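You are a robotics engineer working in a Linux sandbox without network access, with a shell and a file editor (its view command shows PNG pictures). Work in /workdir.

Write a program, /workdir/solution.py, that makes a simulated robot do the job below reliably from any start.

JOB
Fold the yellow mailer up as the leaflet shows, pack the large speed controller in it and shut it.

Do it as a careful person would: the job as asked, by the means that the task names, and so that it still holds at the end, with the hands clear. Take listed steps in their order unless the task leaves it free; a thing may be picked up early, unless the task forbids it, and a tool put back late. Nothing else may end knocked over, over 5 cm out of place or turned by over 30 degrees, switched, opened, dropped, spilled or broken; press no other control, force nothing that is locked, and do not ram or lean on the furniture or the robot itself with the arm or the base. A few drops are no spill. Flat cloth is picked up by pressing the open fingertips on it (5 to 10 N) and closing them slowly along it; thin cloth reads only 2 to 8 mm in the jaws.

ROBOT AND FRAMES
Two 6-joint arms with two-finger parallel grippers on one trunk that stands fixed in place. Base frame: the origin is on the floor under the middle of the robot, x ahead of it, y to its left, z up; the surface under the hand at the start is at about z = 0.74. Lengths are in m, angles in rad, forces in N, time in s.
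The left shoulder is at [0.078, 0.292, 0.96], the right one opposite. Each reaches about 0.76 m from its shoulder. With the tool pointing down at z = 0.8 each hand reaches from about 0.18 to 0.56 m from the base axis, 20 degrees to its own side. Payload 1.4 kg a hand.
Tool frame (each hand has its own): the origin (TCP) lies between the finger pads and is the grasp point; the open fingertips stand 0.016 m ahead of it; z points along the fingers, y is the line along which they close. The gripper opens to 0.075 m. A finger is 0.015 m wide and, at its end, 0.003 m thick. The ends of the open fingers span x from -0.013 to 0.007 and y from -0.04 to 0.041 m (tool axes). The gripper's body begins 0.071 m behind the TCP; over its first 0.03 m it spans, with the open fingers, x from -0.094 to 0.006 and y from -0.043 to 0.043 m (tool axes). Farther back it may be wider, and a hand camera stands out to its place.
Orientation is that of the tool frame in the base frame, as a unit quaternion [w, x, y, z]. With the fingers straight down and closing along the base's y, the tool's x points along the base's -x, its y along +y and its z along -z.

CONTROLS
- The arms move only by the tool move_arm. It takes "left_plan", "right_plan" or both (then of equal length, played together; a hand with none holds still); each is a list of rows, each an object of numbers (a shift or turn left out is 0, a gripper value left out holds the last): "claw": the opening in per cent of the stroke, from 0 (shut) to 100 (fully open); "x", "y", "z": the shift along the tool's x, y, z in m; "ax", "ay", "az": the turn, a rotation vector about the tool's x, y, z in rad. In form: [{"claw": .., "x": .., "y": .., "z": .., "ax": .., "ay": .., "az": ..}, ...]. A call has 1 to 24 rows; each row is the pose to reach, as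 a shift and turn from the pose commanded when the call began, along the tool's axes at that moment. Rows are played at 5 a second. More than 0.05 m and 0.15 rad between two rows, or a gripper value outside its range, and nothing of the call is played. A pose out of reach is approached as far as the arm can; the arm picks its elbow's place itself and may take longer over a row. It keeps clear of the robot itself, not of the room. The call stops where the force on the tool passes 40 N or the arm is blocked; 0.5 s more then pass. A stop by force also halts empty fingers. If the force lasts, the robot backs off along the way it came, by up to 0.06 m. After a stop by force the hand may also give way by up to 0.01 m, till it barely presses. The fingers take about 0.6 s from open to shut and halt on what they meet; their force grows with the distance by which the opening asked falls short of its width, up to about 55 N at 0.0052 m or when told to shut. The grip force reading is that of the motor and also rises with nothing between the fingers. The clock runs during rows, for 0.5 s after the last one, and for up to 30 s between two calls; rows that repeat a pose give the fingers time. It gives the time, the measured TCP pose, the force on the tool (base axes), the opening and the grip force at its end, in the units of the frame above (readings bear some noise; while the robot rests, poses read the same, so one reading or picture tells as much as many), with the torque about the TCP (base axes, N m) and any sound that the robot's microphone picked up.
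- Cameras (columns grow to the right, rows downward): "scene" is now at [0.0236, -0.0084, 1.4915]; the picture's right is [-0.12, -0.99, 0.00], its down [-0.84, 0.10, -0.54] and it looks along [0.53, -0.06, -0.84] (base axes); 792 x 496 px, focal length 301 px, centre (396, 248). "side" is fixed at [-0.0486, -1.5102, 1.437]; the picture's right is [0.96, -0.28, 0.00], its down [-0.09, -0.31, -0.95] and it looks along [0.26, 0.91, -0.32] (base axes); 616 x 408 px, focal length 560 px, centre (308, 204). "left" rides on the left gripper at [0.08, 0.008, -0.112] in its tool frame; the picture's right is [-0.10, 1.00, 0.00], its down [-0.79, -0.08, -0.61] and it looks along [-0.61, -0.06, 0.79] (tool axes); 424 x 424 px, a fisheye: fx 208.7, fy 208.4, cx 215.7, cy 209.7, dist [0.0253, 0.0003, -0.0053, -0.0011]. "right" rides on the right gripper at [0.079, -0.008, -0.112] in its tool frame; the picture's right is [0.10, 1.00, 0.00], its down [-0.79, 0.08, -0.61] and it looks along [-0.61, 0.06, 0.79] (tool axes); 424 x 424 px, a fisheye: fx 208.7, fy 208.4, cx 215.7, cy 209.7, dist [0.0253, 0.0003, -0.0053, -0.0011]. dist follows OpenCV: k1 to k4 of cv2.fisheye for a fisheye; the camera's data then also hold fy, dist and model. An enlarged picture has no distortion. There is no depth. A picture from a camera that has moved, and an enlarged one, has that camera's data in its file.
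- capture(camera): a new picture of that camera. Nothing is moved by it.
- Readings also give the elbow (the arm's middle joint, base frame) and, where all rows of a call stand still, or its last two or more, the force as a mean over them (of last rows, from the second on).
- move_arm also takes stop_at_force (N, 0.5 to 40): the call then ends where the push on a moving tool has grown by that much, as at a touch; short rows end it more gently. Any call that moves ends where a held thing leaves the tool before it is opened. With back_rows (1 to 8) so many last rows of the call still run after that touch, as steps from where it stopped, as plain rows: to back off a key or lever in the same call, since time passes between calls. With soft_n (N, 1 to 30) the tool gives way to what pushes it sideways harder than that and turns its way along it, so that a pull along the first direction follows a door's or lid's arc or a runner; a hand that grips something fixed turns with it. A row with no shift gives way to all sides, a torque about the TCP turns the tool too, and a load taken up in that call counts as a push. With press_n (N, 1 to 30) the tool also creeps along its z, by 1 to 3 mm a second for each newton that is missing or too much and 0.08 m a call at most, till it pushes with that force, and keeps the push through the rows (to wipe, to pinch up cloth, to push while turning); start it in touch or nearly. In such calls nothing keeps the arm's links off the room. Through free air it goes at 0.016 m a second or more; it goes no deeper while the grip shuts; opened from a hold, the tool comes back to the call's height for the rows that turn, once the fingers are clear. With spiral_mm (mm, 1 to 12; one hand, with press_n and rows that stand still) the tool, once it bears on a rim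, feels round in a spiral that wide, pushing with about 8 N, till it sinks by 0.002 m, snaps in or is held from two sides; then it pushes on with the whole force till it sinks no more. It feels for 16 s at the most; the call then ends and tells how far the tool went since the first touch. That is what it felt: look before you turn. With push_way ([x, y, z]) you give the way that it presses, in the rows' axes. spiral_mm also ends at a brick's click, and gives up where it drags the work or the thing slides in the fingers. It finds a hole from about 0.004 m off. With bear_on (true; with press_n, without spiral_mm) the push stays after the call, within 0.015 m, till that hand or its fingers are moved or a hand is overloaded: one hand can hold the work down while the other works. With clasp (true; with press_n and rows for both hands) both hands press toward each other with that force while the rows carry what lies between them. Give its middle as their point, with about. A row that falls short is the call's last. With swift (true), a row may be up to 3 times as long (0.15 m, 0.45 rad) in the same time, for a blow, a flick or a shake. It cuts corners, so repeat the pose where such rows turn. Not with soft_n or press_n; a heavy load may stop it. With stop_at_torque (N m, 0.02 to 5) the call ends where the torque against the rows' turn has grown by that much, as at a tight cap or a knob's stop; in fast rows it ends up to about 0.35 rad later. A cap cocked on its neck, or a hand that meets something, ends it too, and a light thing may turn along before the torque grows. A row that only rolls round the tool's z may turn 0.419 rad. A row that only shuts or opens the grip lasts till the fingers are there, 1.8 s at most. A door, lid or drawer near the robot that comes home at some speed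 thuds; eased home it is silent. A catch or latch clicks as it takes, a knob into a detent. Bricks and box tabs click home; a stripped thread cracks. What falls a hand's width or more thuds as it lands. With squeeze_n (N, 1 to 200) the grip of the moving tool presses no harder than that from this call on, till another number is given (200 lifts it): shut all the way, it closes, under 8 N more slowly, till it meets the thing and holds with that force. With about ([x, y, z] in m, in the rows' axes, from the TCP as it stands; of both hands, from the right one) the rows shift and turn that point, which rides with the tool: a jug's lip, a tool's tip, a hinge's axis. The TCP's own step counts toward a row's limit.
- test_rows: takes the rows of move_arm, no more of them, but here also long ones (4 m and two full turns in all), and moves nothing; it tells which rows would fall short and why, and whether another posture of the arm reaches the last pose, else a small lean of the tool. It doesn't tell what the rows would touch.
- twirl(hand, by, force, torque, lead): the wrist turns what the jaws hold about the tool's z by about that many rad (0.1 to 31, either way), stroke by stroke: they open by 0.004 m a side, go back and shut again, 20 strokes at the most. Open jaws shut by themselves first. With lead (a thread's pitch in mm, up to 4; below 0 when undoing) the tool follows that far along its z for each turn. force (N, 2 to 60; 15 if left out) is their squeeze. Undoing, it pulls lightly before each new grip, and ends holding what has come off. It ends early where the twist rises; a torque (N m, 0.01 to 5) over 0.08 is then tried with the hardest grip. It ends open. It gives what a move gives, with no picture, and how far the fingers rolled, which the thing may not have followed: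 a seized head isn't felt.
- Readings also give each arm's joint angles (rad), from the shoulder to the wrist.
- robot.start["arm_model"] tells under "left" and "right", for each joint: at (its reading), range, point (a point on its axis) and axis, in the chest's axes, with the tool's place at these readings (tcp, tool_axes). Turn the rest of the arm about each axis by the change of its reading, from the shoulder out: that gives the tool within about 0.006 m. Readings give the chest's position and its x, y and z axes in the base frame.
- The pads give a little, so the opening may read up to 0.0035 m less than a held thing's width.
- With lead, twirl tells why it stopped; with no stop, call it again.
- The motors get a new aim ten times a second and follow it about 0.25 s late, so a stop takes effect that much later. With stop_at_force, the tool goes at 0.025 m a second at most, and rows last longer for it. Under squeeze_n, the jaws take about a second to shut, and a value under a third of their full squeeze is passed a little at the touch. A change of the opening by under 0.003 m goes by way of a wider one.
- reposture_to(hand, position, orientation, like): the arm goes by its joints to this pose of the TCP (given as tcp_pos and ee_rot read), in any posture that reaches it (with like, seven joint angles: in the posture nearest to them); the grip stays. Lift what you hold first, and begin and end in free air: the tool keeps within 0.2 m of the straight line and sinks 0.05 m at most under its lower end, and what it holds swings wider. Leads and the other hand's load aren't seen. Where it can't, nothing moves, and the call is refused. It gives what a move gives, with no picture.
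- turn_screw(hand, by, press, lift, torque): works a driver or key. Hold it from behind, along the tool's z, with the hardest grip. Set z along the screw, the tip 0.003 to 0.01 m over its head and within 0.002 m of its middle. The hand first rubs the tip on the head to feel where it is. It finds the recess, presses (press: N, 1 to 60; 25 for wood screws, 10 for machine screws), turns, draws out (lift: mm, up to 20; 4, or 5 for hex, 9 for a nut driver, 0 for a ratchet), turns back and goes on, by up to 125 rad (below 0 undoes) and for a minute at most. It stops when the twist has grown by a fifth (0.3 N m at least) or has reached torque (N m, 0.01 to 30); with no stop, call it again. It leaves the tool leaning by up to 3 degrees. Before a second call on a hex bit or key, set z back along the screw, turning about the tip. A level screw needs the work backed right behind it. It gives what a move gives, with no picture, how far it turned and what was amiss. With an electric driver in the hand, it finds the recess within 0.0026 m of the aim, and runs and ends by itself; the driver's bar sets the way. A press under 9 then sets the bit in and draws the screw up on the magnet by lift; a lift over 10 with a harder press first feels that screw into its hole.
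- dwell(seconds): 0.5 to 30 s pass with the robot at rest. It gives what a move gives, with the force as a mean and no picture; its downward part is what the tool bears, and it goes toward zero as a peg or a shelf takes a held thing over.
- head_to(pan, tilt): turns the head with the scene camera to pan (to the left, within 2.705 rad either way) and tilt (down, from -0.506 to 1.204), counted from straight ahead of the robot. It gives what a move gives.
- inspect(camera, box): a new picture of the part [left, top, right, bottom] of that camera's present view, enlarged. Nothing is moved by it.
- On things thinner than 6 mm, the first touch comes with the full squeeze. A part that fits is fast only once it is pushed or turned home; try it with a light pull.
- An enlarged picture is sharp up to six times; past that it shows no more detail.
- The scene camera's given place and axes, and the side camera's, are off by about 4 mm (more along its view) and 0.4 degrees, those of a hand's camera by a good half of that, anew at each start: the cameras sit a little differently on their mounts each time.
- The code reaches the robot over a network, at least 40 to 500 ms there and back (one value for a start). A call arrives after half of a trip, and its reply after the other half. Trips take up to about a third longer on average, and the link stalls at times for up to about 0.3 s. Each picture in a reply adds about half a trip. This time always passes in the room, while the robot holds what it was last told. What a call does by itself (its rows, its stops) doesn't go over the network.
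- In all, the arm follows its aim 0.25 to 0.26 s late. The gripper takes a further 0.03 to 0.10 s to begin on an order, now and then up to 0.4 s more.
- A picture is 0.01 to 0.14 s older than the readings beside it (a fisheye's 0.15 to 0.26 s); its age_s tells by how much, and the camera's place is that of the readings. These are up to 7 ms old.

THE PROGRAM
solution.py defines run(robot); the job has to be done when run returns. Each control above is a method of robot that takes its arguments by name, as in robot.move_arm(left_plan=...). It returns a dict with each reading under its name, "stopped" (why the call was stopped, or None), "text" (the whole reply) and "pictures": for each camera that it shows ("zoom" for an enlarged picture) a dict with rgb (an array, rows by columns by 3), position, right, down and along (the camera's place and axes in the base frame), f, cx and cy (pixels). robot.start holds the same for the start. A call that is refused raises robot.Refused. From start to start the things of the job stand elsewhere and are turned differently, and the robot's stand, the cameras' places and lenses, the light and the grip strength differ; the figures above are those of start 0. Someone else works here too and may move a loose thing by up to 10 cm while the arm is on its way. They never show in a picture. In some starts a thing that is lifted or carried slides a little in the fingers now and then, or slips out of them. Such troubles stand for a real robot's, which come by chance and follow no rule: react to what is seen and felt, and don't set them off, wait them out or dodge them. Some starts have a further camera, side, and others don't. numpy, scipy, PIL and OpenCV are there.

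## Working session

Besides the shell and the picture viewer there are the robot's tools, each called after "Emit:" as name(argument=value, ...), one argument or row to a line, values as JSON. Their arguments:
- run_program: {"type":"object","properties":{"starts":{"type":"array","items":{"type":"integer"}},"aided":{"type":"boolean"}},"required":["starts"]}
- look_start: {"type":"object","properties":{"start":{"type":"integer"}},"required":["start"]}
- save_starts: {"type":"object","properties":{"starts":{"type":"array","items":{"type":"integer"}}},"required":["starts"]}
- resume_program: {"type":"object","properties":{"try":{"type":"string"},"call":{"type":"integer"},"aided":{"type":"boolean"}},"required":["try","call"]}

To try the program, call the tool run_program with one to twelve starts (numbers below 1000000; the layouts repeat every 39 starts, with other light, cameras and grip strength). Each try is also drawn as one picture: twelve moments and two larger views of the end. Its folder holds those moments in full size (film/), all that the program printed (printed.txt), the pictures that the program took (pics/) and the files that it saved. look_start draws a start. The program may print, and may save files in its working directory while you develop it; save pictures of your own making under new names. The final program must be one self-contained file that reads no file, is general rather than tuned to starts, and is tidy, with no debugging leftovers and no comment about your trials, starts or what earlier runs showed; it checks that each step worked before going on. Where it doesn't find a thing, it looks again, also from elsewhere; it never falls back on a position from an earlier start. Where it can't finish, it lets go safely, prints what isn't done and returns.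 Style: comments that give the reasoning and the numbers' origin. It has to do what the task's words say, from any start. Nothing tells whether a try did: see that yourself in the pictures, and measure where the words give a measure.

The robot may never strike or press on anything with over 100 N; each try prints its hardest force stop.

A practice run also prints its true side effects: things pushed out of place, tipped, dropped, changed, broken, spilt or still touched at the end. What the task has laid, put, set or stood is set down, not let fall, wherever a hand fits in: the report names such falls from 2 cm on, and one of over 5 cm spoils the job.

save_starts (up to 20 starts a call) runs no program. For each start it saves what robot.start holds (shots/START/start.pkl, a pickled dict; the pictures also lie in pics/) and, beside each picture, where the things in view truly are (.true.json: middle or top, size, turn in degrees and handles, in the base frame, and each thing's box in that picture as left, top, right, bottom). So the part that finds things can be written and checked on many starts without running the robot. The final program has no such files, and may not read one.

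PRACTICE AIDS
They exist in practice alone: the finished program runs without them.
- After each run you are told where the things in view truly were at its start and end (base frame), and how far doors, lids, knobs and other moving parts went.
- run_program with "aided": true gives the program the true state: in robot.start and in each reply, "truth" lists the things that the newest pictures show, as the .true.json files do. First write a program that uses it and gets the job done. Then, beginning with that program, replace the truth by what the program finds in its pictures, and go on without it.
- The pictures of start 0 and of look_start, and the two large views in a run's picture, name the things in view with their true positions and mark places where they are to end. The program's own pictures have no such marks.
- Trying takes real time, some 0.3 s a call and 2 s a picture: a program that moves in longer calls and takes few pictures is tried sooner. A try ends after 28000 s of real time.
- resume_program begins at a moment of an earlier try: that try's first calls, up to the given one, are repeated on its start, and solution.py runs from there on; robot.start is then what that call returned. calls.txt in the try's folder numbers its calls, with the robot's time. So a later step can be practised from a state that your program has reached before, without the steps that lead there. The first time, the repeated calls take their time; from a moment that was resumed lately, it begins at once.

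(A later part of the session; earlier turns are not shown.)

```bash
cd /workdir && wc -l src/*.py && cat src/50_steps.py
```

```text
   415 src/10_core.py
   218 src/20_vision.py
   209 src/30_mailer.py
    92 src/35_table.py
   450 src/40_job.py
   596 src/50_steps.py
    11 src/60_run.py
  1991 total


# ---------------------------------------------------------------- folding
#
# Lengths are in mm in the mailer's frame, with x toward the side of the hand that works.
# A crease yields at about 0.2 N m per 100 mm and springs back to about 0.6 of the angle it was
# bent to, so a fold that is to stay at 90 degrees is bent to 150.  The arms give way sideways
# by some 6 mm per newton, so each path names the force that its crease should take.

def polar(hinge, out, radius, angle, off=0):
    """A point of a panel that lay flat toward out and is folded up by angle; off lies outside."""
    return hinge + turn(np.cross(out, Z), angle) @ (radius * out - off * Z)


def inward(out, angle):
    """The way that folds such a panel further."""
    return turn(np.cross(out, Z), angle) @ Z


def back_hinge(angle):
    """Where along its crease the back wall is pushed at this angle."""
    return np.array([np.interp(angle, (90, 125), (48, 25)), 51.5, 1.5])


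def back_axes(angle):
    """How the hand that pushes it leans, to keep clear of the lid and within reach."""
    return hand(270, np.interp(angle, (100, 135), (45, 20)), np.interp(angle, (20, 70), (-20, 0)))


def on_lid(lid, radius, off=0):
    """A point of the lid in front of the backstop, with the lid so many degrees from upright."""
    return polar((-15, 51.5, 54.4), Y, radius, 90 + lid, off)


def tilted(toward_robot, outward):
    """A hand that closes along y, turned about the lid's crease."""
    return turn(X, toward_robot) @ hand(360, outward)


class Folder(Mover):
    """The steps of the leaflet."""

    def pry(self, h, hinge, out, length, bearing, rest=0, top=28, squeeze=15):
        """Raise a panel that no finger fits under.

        One finger stands on the card behind the crease, the other squeezes the panel's cut
        edge, and the hand tips over the first to carry that edge up.
        """
        reach, rise = length * np.cos(np.radians(rest)), length * np.sin(np.radians(rest))
        behind = min(70 - reach - 0.1 * rise, 50)   # leaves the outer finger 5 mm beyond the edge

        def goal(lean, width, gap, force):
            return self.at(h, polar(hinge - behind * out + 4.5 * Z, out, width / 2, lean),
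                           turn(np.cross(out, Z), lean) @ hand(bearing), gap, -force * Z)

        def squeezing(lean):
            across = rise + 1.5 + behind * np.sin(np.radians(lean))
            width = behind * np.cos(np.radians(lean)) + np.sqrt(max(length**2 - across**2, 0))
            return goal(lean, width, 7.5, 22)
        self.press(22, goal(-3, STROKE, STROKE, 0), above=30 + rise, within=1.5)
        self.options = {"squeeze_n": squeeze}
        self.move(20, squeezing(-3))
        self.wait(0.5)
        self.move(25, [squeezing(lean) for lean in np.linspace(0, top, 4)[1:]])
        self.move(60, [goal(top, gap, gap, force) for gap, force in
                       zip(np.linspace(self.arms[h].width, STROKE, 4)[1:], (22, 22, 16))])
        self.options = {"squeeze_n": 200}
        self.lift(h, by=15)
        self.move(80, goal(12, STROKE, STROKE, 0).but((42 + 1.2 * rise) * Z))
        self.park(h)

    def loosen(self, h):
        """Pry up the end of a side wall, so that a finger can get under it later."""
        name = h + " inner"

        def step():
            self.folds[name] = 6
            # Beside the tab: on the side that suits the reach, and keeps the camera off the deck.
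            self.pry(h, (140, 25 if self.place.x < 0.345 else -25, 0), X, 53.7, 270)
        self.ensure(f"loosen the {h} wall", lambda: self.folds[name] > 3.5, step, self.see)

    def loosen_back(self):
        """The same for the back wall, by its ear, since the lid hangs on its own edge."""
        def step():
            self.folds["back"] = 5
            self.pry("left", (96, 51.5, 0), Y, 49, 355, top=26)
        self.ensure("loosen the back wall", lambda: self.folds["back"] > 3.5, step, self.see, 6)

    def crease(self, h, hinge, out, R, aim, downward):
        """Press a wall down toward the floor till it is bent to aim, and let it rise.

        A push that is more downward than square to the wall keeps the mailer from sliding, but
        the finger slips on a wall that slopes the way in which the wrist gives.
        """
        def goal(angle, force):
            return self.at(h, polar(hinge, out, 42, angle, 4), R, self.arms[h].gap,
                           force * unit(inward(out, angle) - downward * Z), finger=out)
        for more, force in ((0, 10), (5, 14), (8, 17), (10, 20), (12, 23), (14, 26)):
            self.move(40, goal(aim + more, force))
            along, up = (self.tips(h, finger=out) - hinge) @ np.column_stack([out, Z])
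            radius = np.hypot(up, along)
            if np.degrees(np.arctan2(up, along) + 4 / radius) > aim or radius < 22:
                break
        self.move(60, goal(aim + more, 0.8 * force))
        self.wait(4)        # the crease goes on setting for a few seconds
        self.move(50, [goal(angle, part * force)
                       for angle, part in ((148, 0.5), (138, 0.15), (120, 0), (105, 0))])

    def see_wall(self, end):
        """Measure the front or back wall; creasing it bends its ears outward."""
        ears = [{f"{h} {end} ear": angle for h in HANDS} for angle in range(-51, 1, 3)]
        self.see(angles(end, 0, 105), ears if self.folds[end] > 70 else [])

    def raise_front(self):
        def pry():
            rest = max(self.folds["front"], 0)
            self.folds["front"] += 15
            self.pry("left", (55, -51.5, 0), -Y, 52.9, 360, rest, 30, 15 if rest < 8 else 11)

        def fold():
            def goal(p, push=(0, 0, 0)):
                return self.at("left", p, R, 45, push, finger=-Y)
            hinge, R, rest = np.array([42, -51.5, 1.5]), hand(360, 30, -5), self.folds["front"]
            self.ready()
            self.press(22, self.at("right", (50, 22, 6), hand(360, 35, -5)))
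            self.swing(goal((42, -98, 90)))
            self.move(80, goal((42, -98, min(36, 0.6 * rest))))
            self.work(40, [goal(polar(hinge, -Y, 42, angle, 3),
                                8 * (angle - rest) / (135 - rest) * inward(-Y, angle + 12))
                           for angle in (90, 105, 120, 135)])
            self.crease("left", hinge, -Y, R, next(aims), 0.1)
            self.folds.update({"front": 88, "left front ear": -16, "right front ear": -16})
            self.move(60, goal((42, -75, 45)))
            self.lift(*HANDS, by=70)
            self.ready()

        def look():
            self.see_wall("front")
        aims = iter((144, 147, 150))
        # From 45 degrees on, a fingertip pushes the wall up instead of jamming on its edge.
        self.ensure("pry up the front wall", lambda: self.folds["front"] > 45, pry, look, 11)
        self.ensure("fold the front wall", lambda: self.folds["front"] > 82, fold, look)

    def behind_back(self, angle, radius=163, moment=200, slide=0):
        """The left fingers under the back wall and the lid, which rise as one."""
        way = inward(Y, angle) + slide * inward(Y, angle + 90)
        return self.at("left", polar(back_hinge(angle), Y, radius, angle, 5), back_axes(angle),
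                       push=moment / radius * way)

    def lift_back(self):
        """Swing the back wall up by the lid, whose length keeps the force small.

        It stays half way, which makes the mailer shorter and leaves room over its front wall.
        """
        def step():
            self.press(16, self.at("right", (30, 5, 6), hand(360, 28, -14)), above=65)
            # In under the tuck flap from its side, behind the wing.
            self.swing(self.at("left", (95, 217, 60), R))
            self.move(60, self.at("left", (85, 217, 9), R), free=True)
            self.settle("left")
            self.move(30, [self.at("left", p, R) for p in ((66, 217, 9), (50, 214, 22))])
            self.folds["back"] = 46
            self.move(70, [self.behind_back(angle) for angle in range(15, 91, 15)])
            self.move(100, [self.behind_back(angle, moment=0) for angle in (75, 60, 45, 38)]
                      + [self.beside(self.behind_back(38), 110 * X)])
            self.lift("right", by=70)
            self.ready()
        R = back_axes(0)
        self.ensure("lift the back wall", lambda: self.folds["back"] > 30, step,
                    lambda: self.see_wall("back"))

    def fold_back(self):
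        def step():
            # The lid will sweep over the floor, so the right hand holds its side wall instead.
            self.press(22, self.at("right", (174, 0, 6.5), hand(360, 38), 67))
            start = goal(min(self.folds["back"] - 8, 60), moment=0)
            self.swing(self.beside(start, 110 * X))
            self.move(100, start, free=True)
            # The finger slides down the lid onto the wall, or the lid's crease would give.
            self.move(60, [goal(60, 163, 100), goal(75), goal(90, 158, 250, 0.5)]
                      + [goal(angle, radius, 300, 1) for angle, radius in
                         ((105, 135), (120, 110), (130, 85), (135, 62), (138, 44))])
            self.crease("left", back_hinge(140), Y, back_axes(140), next(aims), 1)
            self.folds.update({"back": 87, "left back ear": -12, "right back ear": -12})
            self.move(70, [self.at("left", (40, 62, 47), hand(270, 35, 3)),
                           self.at("left", (70, 85, 60), hand(270, 45, 3)),
                           self.at("left", (170, 85, 100), hand(270, 45))])
            self.lift("right")
            self.ready()
        goal = self.behind_back
        aims = iter((140, 143, 145))    # any further, and the lid bears on the front wall
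        self.ensure("fold the back wall", lambda: self.folds["back"] > 80, step,
                    lambda: self.see_wall("back"))

    def straighten_ear(self, h):
        """Push a back ear forward from behind its wall, where poke_ear cannot get round it."""
        def goal(angle, force=0):
            along, outside = (turn(Z, -angle) @ axis for axis in (X, Y))
            return self.at(h, (80, 52, 22) + 41 * along + 8 * outside, hand(270, 52, -15),
                           push=-force * outside)
        first = goal(self.folds[h + " back ear"] - 25)
        self.swing(self.beside(first, (60, 0, 15)))
        self.move(80, first, free=True)
        self.folds[h + " back ear"] = 10
        self.move(60, [goal(0, 1), goal(18, 1.5), goal(36, 1.5)])
        self.move(80, [goal(5), self.beside(goal(5), (60, 0, 15))])
        self.ready(h)

    def poke_ear(self, h, end):
        """Turn an ear in with the shut fingers, low down so that its wall is not pushed over."""
        def axes(angle):
            # These leans keep the hand clear of the lid and the walls all the way round.
            if end == "back":
                knots = (-30, 0, 50, 100)
                table = (386, 388, 388, 365), (50, 48, 42, 34), (-30, -26, -24, -20)
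            else:
                knots, table = (0, 50, 100), ((370, 372, 365), (44, 45, 42), (-20, -16, 0))
            return hand(*(np.interp(angle, knots, row) for row in table))

        def goal(angle):
            along, outside = (turn(Z, -sign * angle) @ axis for axis in (X, sign * Y))
            height = np.interp(angle, (-30, 0, 50, 90, 140), (15, 13, 18, 20, 15))
            push = (-outside * np.interp(angle, (60, 110), (1.7, 1.3))
                    - Z * np.interp(angle, (60, 120), (0, 1.2)))
            return self.at(h, (80, sign * 52, height) + 36 * along + 7 * outside, axes(angle),
                           push=push * np.interp(angle - rest, (-15, 10), (0, 1)))
        sign, top = (1, 162) if end == "back" else (-1, 146)
        rest = self.folds[f"{h} {end} ear"]
        start = min(-20, rest - 15)
        self.swing(self.beside(goal(0), (37, 0, 30)).but(R=goal(start).R))
        self.move(80, [self.beside(goal(start), x * X) for x in (37, 3)], free=True)
        self.folds[f"{h} {end} ear"] = 84
        self.move(45, [goal(angle) for angle in np.linspace(start + 12, top, 11)])
        self.wait(2)
        self.move(70, [self.beside(goal(angle), 0 * X) for angle in np.linspace(top - 15, 75, 4)]
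                  + [self.beside(goal(70), 50 * X)])

    def fold_ears(self, h):
        def still_out():
            return [end for end in ("back", "front") if self.folds[f"{h} {end} ear"] < 72]

        def step():
            self.press(14, self.at(OTHER[h], (39, 5, 6), hand(360, 30, -14)), above=65)
            for end in still_out():
                if self.folds[end] < 76:
                    self.square_wall(h, end)
                if end == "back" and self.folds[h + " back ear"] < 5:
                    self.straighten_ear(h)
                self.poke_ear(h, end)
            self.lift(OTHER[h], by=70)
            self.ready()

        def look():
            self.see(angles(h + " back ear", -30, 120), angles(h + " front ear", -30, 120))
        self.ensure(f"turn in the {h} ears", lambda: not still_out(), step, look, 5)

    def square_wall(self, h, end):
        """Push the back or front wall upright, till its ears stand on the floor.

        On a wall that leans out by 7 degrees, they stick up too far to roll a side wall over.
        """
        def goal(angle, off, force=0):
            if end == "back":       # by the wing, which is in the way of the wall itself
                return self.at(h, polar((94, 51.5, 1.5), Y, 101 + off, angle, off), hand(360, 45))
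            return self.at(h, polar((62, -51.5, 1.5), -Y, 38, angle, off), hand(360, 40, -22),
                           push=force * Y)
        start = goal(self.folds[end], 28)
        self.swing(self.beside(start, (70, 0, 30)))
        self.move(80, start, free=True)
        self.move(40, goal(98 if end == "back" else 94, 4, 2))     # the lid's crease gives, too
        self.wait(2)
        self.move(100, [goal(85, 25), self.beside(goal(85, 25), (70, 0, 30))])
        self.folds[end] = 86

    def raise_side(self, h):
        """Slip a fingertip under the loosened side wall and swing it up; it stays half way."""
        def goal(p, push=(0, 0, 0)):
            return self.at(h, p, hand(270, 45, -19), 45, push, finger=X)
        hinge = (83.3, -27, 1.5)
        self.swing(goal((207, -27, 40)))
        for z in (5.5, 4, 2.5):     # the wall's edge is 6 mm up; at 3 mm the finger is on the table
            self.move(60, goal((207, -27, z)))
            self.settle(h, within=7 - z)
            self.move(30, [goal((190, -27, z)), goal((178, -27, 10))])
            if self.tips(h, finger=X)[0] < 189:     # it has passed the edge, at 193 mm
                break
        else:
            raise Failed("the finger does not get under it")
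        self.move(60, [goal(polar(hinge, X, 95, angle, 3), 2 * inward(X, angle))
< truncated lines 299-315 >
...rp(angle, (40, 90), (0, 55)) if angle <= 90 else min(55, to_outer)
        push = inward(X, min(angle, 170)) * np.interp(angle, (40, 90, 115, 180, 215),
                                                      (0, 1, 4, 7, 6))
        if angle > 170:
            push[0] = -np.interp(angle, (170, 225), (1.4, 3))
        return self.at(h, p, hand(270, lean, -20), gap, push, finger=-X)

    def latch(self, h):
        """Pinch the inner wall against the outer, and draw it down till its tab clicks home."""
        def goal(z, gap, down=0, lean=-2):
            return self.at(h, (85, -19, z), hand(270, lean, -20), gap, -down * Z, finger=X)
        self.heard = []
        self.move(30, [goal(24, 36, 2, 4), goal(16, 36, 1)])
        self.move(15, [goal(16, gap) for gap in (31, 26, 22, 18, 15, 13)]
                  + [goal(15, 9, 3), goal(12, 9, 7), goal(8, 9, 10)])
        # A wall that has not latched springs open, and would cling between half-open fingers.
        gap, aside = (30, 0) if "click" in self.heard else (STROKE, 8)
        free = self.at(h, (self.tips(h)[0], -19, 10), hand(270, 0, -20), 15)
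        self.move(60, free)
        self.move(20, self.beside(free, aside * X).but(gap=gap))
        self.move(60, self.beside(free, (aside, 0, 75)).but(gap=gap))
        self.move(120, self.beside(free, (130, -20, 100)).but(gap=gap))

    def fold_side(self, h):
        def folds(outer, top, inner):
            return {h + " outer": outer, h + " top": top, h + " inner": inner}

        def step():
            # With its camera toward the robot, the holding hand is narrow toward the other.
            holder = self.at(OTHER[h], (36, -16, 5.5), hand(270, 12, -18))
            self.swing(self.beside(holder, (120, -10, 90)))
            self.press(20, holder, above=70)
            for end in ("back", "front"):
                if self.folds[end] < 85.5:
                    self.square_wall(h, end)
            if self.folds[h + " outer"] < 25:
                self.raise_side(h)
            if self.folds[h + " top"] + self.folds[h + " inner"] < 60:
                start = self.roll_goal(h, 28)
                self.move(80, [self.beside(start, (40, 0, 10)), start])
                self.work(40, [self.roll_goal(h, angle) for angle in range(45, 211, 15)])
            else:
                # A wall that was rolled and sprang back only needs standing up again.
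                path = [self.at(h, (x, -19, z), hand(270, 32, -20), gap, finger=X) for x, z, gap in
                        ((150, 80, 75), (135, 25, 75), (105, 35, 75), (85, 42, 75), (85, 42, 50))]
                self.swing(path[0])
                self.work(40, path[1:] + [self.roll_goal(h, angle) for angle in (195, 210)])
            self.lift(OTHER[h], by=80)
            self.move(120, self.beside(holder, (130, -10, 100)))
            self.folds.update(folds(89.5, 83, 96))
            self.latch(h)
            self.ready()

        def look():
            self.see([folds(89.5, 86, 93)] + [
                folds(outer, *rest) for outer in range(0, 69, 4)
                for rest in ((0, 6), (20, 20), (40, 35), (54, 45), (45, 65))])
        # Unless its tab holds it, the outer wall springs back to about 50 degrees.
        self.ensure(f"lock the {h} wall", lambda: self.folds[h + " outer"] > 80, step, look)
        # A push on the wall's top drives the tab right down into its slot.
        self.press(15, self.at(h, (78, -12, 58), hand(360, 5, -12)), above=30, within=1.5)
        self.lift(h, by=30)
        self.ready(h)

    def fold_wing(self, h):
        """Sweep a wing round with one finger while the other passes behind the lid; then pinch."""
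        def axes(angle):
            return (turn(Z, np.interp(angle, (0, 90), (6, 0)))
                    @ hand(np.interp(angle, (45, 120), (350, 360)), 60))

        def sweep(angle):
            along, outside = (turn(Z, -angle) @ axis for axis in (X, Y))
            return self.at(h, (72.2, 54, 92) + 33 * along + 5 * outside, axes(angle),
                           np.interp(angle, (0, 90, 135), (38, 49, 38)),
                           -outside * np.interp(angle, (-15, 15, 90), (0, 4, 4.5)), finger=-Y)

        def pinch(gap, force=0, x=50):
            return self.at(h, (x, 57, 92), axes(135), gap, -force * X, finger=Y)

        def step():
            holder = self.at(OTHER[h], (40, -8, 6), hand(360, 22, -16))
            self.swing(self.beside(holder, (80, -40, 80)))
            self.press(22, holder, above=55)
            self.swing(self.beside(sweep(-30), 35 * X))
            self.move(80, self.beside(sweep(-30), 4 * X), free=True)
            self.folds[name] = 93
            self.work(40, [sweep(angle) for angle in range(-15, 136, 15)], 0.5)
            self.move(20, [pinch(28, 2.5), pinch(22, 1.5), pinch(16, 1), pinch(next(gaps))])
            self.wait(2)
            self.move(40, [pinch(30), pinch(45), pinch(55), pinch(55, x=110)])
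            self.lift(OTHER[h], by=70)
            self.ready()
        name, gaps = h + " wing", iter((11, 9, 7))
        self.ensure(f"fold the {name}", lambda: self.folds[name] > 85, step,
                    lambda: self.see(angles(name, -15, 120)))

    def pack(self):
        def is_inside():
            x, y, _ = self.place.to_own(self.controller.origin)
            return abs(x) < 35 and -8 < y < 22      # which leaves the tuck flap its way down

        def step():
            if not self.controller.near(self.place, 90, 180):
                self.clear_controller([], [self.place])
            # At this lean the hand fits between the front wall and the upright lid.
            R = hand(270, 0, -self.pick_controller([30]))
            # Low over the table, over the side wall in front of the wing, and in.
            way = [(150, -15, 30), (145, -38, 84), (0, -38, 84)]
            if not self.controller.near(self.place, 90, 180):
                self.move(90, [self.at("right", p, R) for p in way + [(0, -4, 72)]])
            self.settle("right")
            self.set_controller_down(self.at("right", (0, -4, 13), R))
            self.move(120, [self.at("right", (x, -70, 100), R, 60) for x in (0, 150)])
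            self.ready("right")

        def look():
            self.see()
            self.find_controller()
        self.find_controller()
        self.ensure("pack the speed controller", is_inside, step, look, 4)

    def plant_backstop(self):
        """Stand the left fingers on the table behind the box, which is too light to stay put."""
        stop = self.at("left", (8, 61, 5), hand(270, 50, 1))
        self.swing(self.beside(stop, (170, 20, 60)))
        self.move(100, [self.beside(stop, (20, 20, 20)), stop.but(6 * Z)], free=True)
        self.settle("left")
        self.move(15, [stop.but(push=-force * Z) for force in (0, 6, 12)])

    def clear_backstop(self):
        stop = self.arms["left"].goal
        self.lift("left", by=8)
        self.move(100, [self.beside(stop, (20, 20, 20)), self.beside(stop, (170, 20, 60))])
        self.ready()

    def fold_flap(self):
        """Take the tuck flap between the fingers and turn it forward about its crease.

        It is bent no further than the tuck needs, since its spring is what holds the lid shut.
        """
        def goal(angle, gap, effort=0, radius=7):
            crease = (-15, np.interp(angle, (25, 80), (58, 68)), 154)
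            return self.at("right", polar(crease, Y, radius, 90 + angle), tilted(angle, 38), gap,
                           1.5 * effort * (Y - Z))

        def step():
            self.plant_backstop()
            self.swing(self.beside(goal(8, 50), (100, 0, 40)))
            self.move(80, [self.beside(goal(8, 50), (20, 0, 30)), goal(8, 50)], free=True)
            self.move(60, [goal(8, gap) for gap in (40, 30, 22, 15, 10, 6)])
            self.folds["flap"] = 45
            top = max([70] + [a for a in range(74, 87, 4) if self.reach(goal(a, 0)) is not None])
            self.move(70, [goal(25, 4.5, 0.5)] + [goal(angle, 4.5, 1) for angle in (40, 55, top)])
            self.wait(2)
            self.move(70, [goal(55, 6, 0.5), goal(44, 12)])
            self.grip("right", 25)
            self.move(70, goal(44, 25, radius=75))
            self.move(120, self.beside(goal(44, 25, radius=75), (130, -30, 0)))
            self.clear_backstop()
        self.ensure("fold the tuck flap", lambda: self.folds["flap"] > 33, step,
                    lambda: self.see(angles("lid", -12, 45), angles("flap", 0, 70)))

    def straddle(self, lid, flap, gap=48, inward_force=0, closing_force=0, off=0):
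        """The lower finger on the flap; at last, the upper one laps 12 mm over the lid's edge.

        The flap's angle depends on how near to the lid's hinge it is pushed.  A fingertip would
        slip down a steep flap, so at first the finger lies nearly level, across the flap's edge.
        """
        tilt = np.interp(lid + flap, (82, 100, 117, 135, 176), (76, 42, 12, 21, 62))
        edge = polar(on_lid(lid, 99.6), Y, 47.5, 90 + lid + flap)
        p = polar(edge, Y, -17.5, 90 + max(lid + flap, tilt + 8),
                  off + np.interp(lid + flap, (85, 120), (4.5, 3)))
        to_hinge = unit(on_lid(0, 0) - p)
        return self.at("right", p, tilted(tilt, 24), gap,
                       inward_force * to_hinge + closing_force * np.cross(to_hinge, X), finger=-Y)

    def felt_lid(self):
        """The lid's angle, from where the upper finger lies on it."""
        _, y, z = self.tips("right", finger=Y) - on_lid(0, 0)
        return np.degrees(np.arctan2(-y, z - 2))

    def on_top(self, lid, radius=72, gap=50, tilt=0, down=0):
        """The rear finger on the lid, the other in front of the box."""
        return self.at("right", on_lid(lid, radius, 3), tilted(tilt, 24), gap, -down * Z, finger=Y)

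    def tuck(self):
        """Draw the lid down by its flap, and steer the flap's edge inside the front wall."""
        def steer(lid, flap, gap, force, closing=1.4):
            """Go on, and give by how many mm the flap is short of its bend."""
            goal = self.straddle(lid, flap, gap, force, closing)
            self.move(30, goal.but(goal.R @ lead))
            lag = (goal.p - self.arms["right"].pose()[0]) / MM
            if np.linalg.norm(lag) > 20:
                raise Failed("the lid does not come down")
            lead[:] += 0.6 * lag @ goal.R       # card differs in stiffness
            from_hinge = (self.tips("right", finger=-Y) - on_lid(0, 0))[1:]
            return np.hypot(*from_hinge) - np.hypot(*from_hinge + (lag @ self.place.R)[1:])

        def slide_back(mm):
            self.place = Place(*self.place.to_base(mm * Y)[:2], self.place.yaw)
        rest, bent = self.folds["back"] + self.folds["lid"] - 90, self.folds["flap"]
        # The box will slide till it meets the backstop, whose fingertips are then at y = 59.4.
        lead, slack = np.zeros(3), self.tips("left")[1] - 59.4
        slide_back(min(slack, 0))
        self.swing(self.beside(self.straddle(rest, bent, off=25), (130, 0, 0)))
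        self.move(100, [self.straddle(rest, bent, off=off) for off in (25, 10)], free=True)
        self.settle("right", within=2)
        self.move(30, [self.straddle(rest, bent), self.straddle(rest + 2, bent + 10, 48, 1, 0.5)])
        # From 45 degrees on, the upper finger keeps the lid from rising.
        for lid, flap, gap, force in ((7, 72, 48, 2), (12, 86, 48, 2.8), (22, 94, 48, 3.2),
                                      (36, 98, 39, 3.2), (46, 104, 31, 3.2), (53, 108, 29, 3.2)):
            if lid > 45:
                slide_back(max(slack, 0) / 2)
            if flap > bent + 12:
                short = steer(max(lid, min(1.4 * rest + 7, 53)), flap, gap, force)
        # The flap's edge passes the wall's top with the lid at 64 degrees, and is inside it if
        # bent by over 104; a millimetre at the finger makes two degrees.
        for _ in range(3):
            if short > 0.8:
                short = steer(53, 108, 29, 3.2)
        for closing in (2.2, 3, 4, 5):      # the wings rub on the side walls
            if self.felt_lid() < 70:
                steer(73, 106, 29, 3.2, closing)
        # Tipping the hand upright takes the lower finger off the flap and out of the way.
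        self.move(30, [self.on_top(self.felt_lid(), *stage)
                       for stage in ((80, 27, 45, 2), (77, 33, 20, 2), (72, 50, 0, 3))])

    def seen_lid(self):
        """The lid's angle from upright, if that is over 60 degrees.

        From above, a lid that is ajar hides the gap; so a hand's camera looks across the top.
        """
        self.swing(self.at("left", (135, -15, 45), hand(360, 40), STROKE))
        picture = self.hand_picture("left")
        self.ready("left")

        def is_card(lid, x):
            points = self.place.to_base([on_lid(lid, r, 1.5) + x * X for r in range(70, 96, 5)])
            return is_yellow(picture.sample(picture.project(points)[None])).mean() >= 0.5
        # An open lid shows by its near wing; else its far edge is where the card ends.
        if any(is_card(lid, -55) and is_card(lid + 5, -55) for lid in range(0, 51, 5)):
            return None
        return next((lid for lid in range(90, 60, -1) if not is_card(lid, 87)), None)

    def shut(self):
        def step():
            self.plant_backstop()
            if self.folds["lid"] < 68:
                self.tuck()
            else:               # its flap is in, but it has risen again
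                self.swing(self.beside(self.on_top(70), 40 * Z))
            self.move(30, self.on_top(92, 68, 70, -8, 10))
            self.wait(20)       # so long does the lid's crease go on setting
            self.lift("right", by=40)
            self.move(120, self.beside(self.arms["right"].goal, (130, -30, 10)))
            self.clear_backstop()

        def look():
            lid = self.seen_lid()
            if lid:
                self.folds.update(lid=lid, flap=178 - lid)
                self.see()
                self.folds["lid"] = lid
            else:
                self.folds.update(lid=45, flap=60)
                self.see([{"lid": lid, "flap": flap}
                          for lid in range(-6, 59, 4) for flap in range(30, 100, 8)])
        self.ensure("shut the lid", lambda: self.folds["lid"] > 85, step, look, 4)

    def do_job(self):
        self.survey()
        back, front, rest = self.stations()
        self.lay_out(back, [front, rest])
        self.loosen_back()
        for h in HANDS:
            self.loosen(h)
        self.lift_back()
        self.shift(front)
        self.raise_front()
        self.shift(back)
        self.fold_back()
        self.shift(rest)
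        for fold in (self.fold_ears, self.fold_side, self.fold_wing):
            self.find_controller()
            self.clear_controller([], [self.place])
            for h in ("right", "left"):
                fold(h)
        self.pack()
        self.fold_flap()
        self.shut()
        self.park()
```

```bash
cd /workdir && sed -n 297,318p src/50_steps.py && sed -n 1,175p src/40_job.py
```

```text
        top bend, and the outer finger closes in to keep the outer wall upright.
        """
        if angle <= 90:
            p = polar((83.3, -19, 1.5), X, 87, angle, 2)
        else:
            crease = polar((83.3, -19, 54.5), X, 6.8, 45 + angle / 2)
            p = polar(crease, X, 27, angle, np.interp(angle, (180, 270), (3, 1.5)))
        lean = np.interp(angle, (40, 90), (20, 12))
        to_outer = (np.interp(angle, (180, 215), (102, 85)) - p[0]) / np.cos(np.radians(lean))
        gap = np.interp(angle, (40, 90), (0, 55)) if angle <= 90 else min(55, to_outer)
        push = inward(X, min(angle, 170)) * np.interp(angle, (40, 90, 115, 180, 215),
                                                      (0, 1, 4, 7, 6))
        if angle > 170:
            push[0] = -np.interp(angle, (170, 225), (1.4, 3))
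        return self.at(h, p, hand(270, lean, -20), gap, push, finger=-X)

    def latch(self, h):
        """Pinch the inner wall against the outer, and draw it down till its tab clicks home."""
        def goal(z, gap, down=0, lean=-2):
            return self.at(h, (85, -19, z), hand(270, lean, -20), gap, -down * Z, finger=X)
        self.heard = []
        self.move(30, [goal(24, 36, 2, 4), goal(16, 36, 1)])


# ---------------------------------------------------------------- looking and plain moves

def hand(bearing, outward=0, backward=0):
    """A hand's axes in the mailer's frame.

    It points down with its camera toward bearing (degrees from x: 270 is toward the robot, 360
    outward); then its body leans by so many degrees toward x and toward y.  The fingers are
    straight on the camera's side and widen by 94 mm on the other, so that side needs room.
    """
    return rot(np.radians([-backward, outward, 0])) @ turn(Z, bearing) @ np.diag([1.0, -1, -1])


def angles(name, low, high):
    """Choices for one fold, for Bench.see."""
    return [{name: angle} for angle in range(low, high + 1, 3)]


class Bench(Motion):
    """Knows where things are, and how to put the hands on them."""

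    def __init__(self, robot):
        super().__init__(robot)
        self.scene = self.table = self.place = self.controller = None
        self.scene_error = np.zeros(6)
        self.bad_grasps = 0
        self.folds = dict.fromkeys(PANELS, 0.0)

    def overview(self):
        self.scene = Picture(self.robot.capture(camera="scene")["pictures"]["scene"])
        self.scene.nudge(self.scene_error)
        return self.scene

    def close_up(self, points, margin):
        """An enlarged scene picture that holds these base-frame points."""
        pixels = self.scene.project(points)
        low = np.clip(pixels.min(axis=0) - margin, 0, self.scene.size - 20)
        high = np.clip(pixels.max(axis=0) + margin, low + 20, self.scene.size)
        reply = self.robot.inspect(camera="scene", box=[int(v) for v in (*low, *high)])
        picture = Picture(reply["pictures"]["zoom"])
        picture.nudge(self.scene_error)
        return picture

    def hand_picture(self, h):
        picture = Picture(self.robot.capture(camera=h)["pictures"][h])
        picture.p, picture.R = self.arms[h].camera_pose()
        return picture

    def spot_mailer(self):
        """The mailer's rough place, anywhere on the table."""
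        return match_silhouette(self.overview(), is_yellow, panel_corners(self.folds), MIDDLE,
                                range(-180, 180, 3), 480, 5)[1]

    def find_blank(self):
        """Find the flat blank, and correct the scene camera by it."""
        self.scene_error = np.zeros(6)
        place = self.spot_mailer()
        picture = self.close_up(place.to_base(RIM_POINTS), 12)
        p, R = picture.p, picture.R
        place, share = fit_blank(picture, place, (30, 15, 6, 3), free_camera=True)
        if share < 0.3:
            raise Failed("the flat mailer is not to be seen")
        self.place, self.scene_error = place, np.r_[picture.p - p, rotvec(picture.R @ R.T)]

    def find_controller(self):
        """Find the controller anywhere on the table; if need be, with the hands elsewhere."""
        def guesses():
            if self.controller:
                yield self.controller
            for aside in (None, 0.52, 0.3):
                if aside:
                    self.park(aside=aside)
                yield from spot_controller(self.overview())
        for rough in guesses():
            picture = self.close_up(rough.to_base(CONTROLLER), 45)
            self.controller = fit_controller(picture, rough, 40)
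            if self.controller:
                return
        raise Failed("the speed controller is not to be seen")

    def see(self, *choices):
        """Measure the mailer's place and folds; each of choices lists folds to pick from."""
        corners = np.vstack([np.vstack(panel_corners({**self.folds, **choice}))
                             for choice in [{}] + sum(choices, [])[::5]])
        # A crease that has never been bent stays flat; a bent one is slack by some degrees.
        doubts = {name: 8 if abs(angle) > 2 else 1 for name, angle in self.folds.items()}
        doubts["floor"] = 3 if 2 < self.folds["back"] < 70 else 0.1
        for aside in (None, 0.38, 0.52):
            if aside:
                self.park(aside=aside)
                self.place = self.spot_mailer()
            picture = self.close_up(self.place.to_base(corners), 20)
            view = fit_mailer(picture, self.place, {**self.folds, "floor": 0}, doubts, choices)
            if view.share_found() > 0.4:
                self.place, self.folds = view.place, view.folds
                return
        raise Failed("the mailer is not to be seen as it should be")

    def calibrate(self, h, count):
        """Learn an arm's errors from what its camera sees of the flat blank in varied poses."""
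        arm = self.arms[h]
        arm.sightings = []
        # Over the blank, or as near to it as this arm comes with ease.
        y = min(self.place.y, 0.16) if h == "right" else np.clip(self.place.y, 0.03, 0.25)
        over = Place(np.clip(self.place.x, 0.32, 0.39), y, -90)
        for x, y, z, bearing, outward, backward in (
                (0, 60, 130, 290, 0, 0), (30, 20, 110, 340, 35, 0), (-20, 80, 90, 270, 10, -20),
                (60, 0, 90, 300, 40, 10), (0, 30, 80, 360, 0, 10), (80, 60, 90, 320, 20, -25),
                (20, 60, 80, 250, 30, 0), (0, 20, 70, 310, 10, 0), (100, 0, 80, 270, 0, -10)):
            goal = self.at(h, (x, y, z), hand(bearing, outward, backward), place=over)
            if len(arm.sightings) < count and self.reach(goal) is not None:
                self.swing(goal)
                picture = self.hand_picture(h)
                reaches = (35, 25, 14, 7, 3, 3) if len(arm.sightings) < 2 else (10, 5, 3, 3)
                if fit_camera(picture, self.place, reaches) > 100:
                    arm.learn(picture.p, picture.R)
        self.park(h)

    def at(self, h, p, R, gap=0, push=(0, 0, 0), finger=None, place=None):
        """A goal in the mailer's frame, given as for the right hand and mirrored for the left.

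        With finger, p is not between the fingertips but on the one that lies that way.
        """
        if finger is not None:
            p = p - R[:, 1] * np.sign(R[:, 1] @ finger) * gap / 2
        place, mirror = place or self.place, np.array([SIDE[h], 1, 1])
        R = mirror[:, None] * R * [1, SIDE[h], 1]
        return Goal(h, place.to_base(mirror * p), place.R @ R, gap, place.R @ (mirror * push))

    def tips(self, h, finger=(0, 0, 0)):
        """Where a hand's fingertips are, or one of them, in the terms of at."""
        (p, R), mirror = self.arms[h].pose(), np.array([SIDE[h], 1, 1])
        across = R[:, 1] @ self.place.R * mirror
        return (self.place.to_own(p) * mirror
                + across * np.sign(across @ finger) * self.arms[h].width / 2)

    def beside(self, goal, shift):
        """A goal without force, shifted from this one in the terms of at."""
        return goal.but(self.place.R @ np.multiply(shift, [SIDE[goal.hand], 1, 1]), push=(0, 0, 0))

    def park(self, *hands, aside=0.38):
        """Take the hands well out of the scene camera's way."""
        self.swing(*(Goal(h, [0.28, -SIDE[h] * aside, 0.98], hand(180, -8))
                     for h in hands or HANDS))

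    def ready(self, *hands):
        """Hold the hands beside the mailer, clear of its raised lid and of the view on it."""
        self.swing(*(self.at(h, (230, -30, 120), hand(360, 25, -10)) for h in hands or HANDS))

    def press(self, force, *goals, above=45, within=5):
        """Set hands down from above, gently, and then bear down with force."""
        self.swing(*(goal.but(above * Z) for goal in goals))
        self.move(70, *(goal.but(7 * Z) for goal in goals), free=True)
        self.settle(*(goal.hand for goal in goals), within=within)
        self.move(15, *([goal.but(push=-part * force * Z) for part in (0, 0.5, 1)]
                        for goal in goals))

    def lift(self, *hands, by=50):
        """Ease off, then rise."""
        goals = [self.arms[h].goal for h in hands]
        self.move(70, *([goal.but(push=goal.push * part) for part in (0.6, 0.3, 0.1, 0)]
                        + [self.beside(goal, by * Z)] for goal in goals))

    def work(self, speed, path, brace=0.6):
        """Move one hand while the other, bearing on the mailer, takes up its sideways push."""
        held = self.arms[OTHER[path[0].hand]].goal
        self.move(speed, path,
                  [held.but(push=[*-brace * goal.push[:2], held.push[2]]) for goal in path])

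    def back_off(self):
        """After trouble: set down what is carried, let go, and draw the hands up and aside."""
        self.options = {}
        with suppress(Failed):
            self.ramp({h: (arm.reading, arm.gap) for h, arm in self.arms.items()})
```

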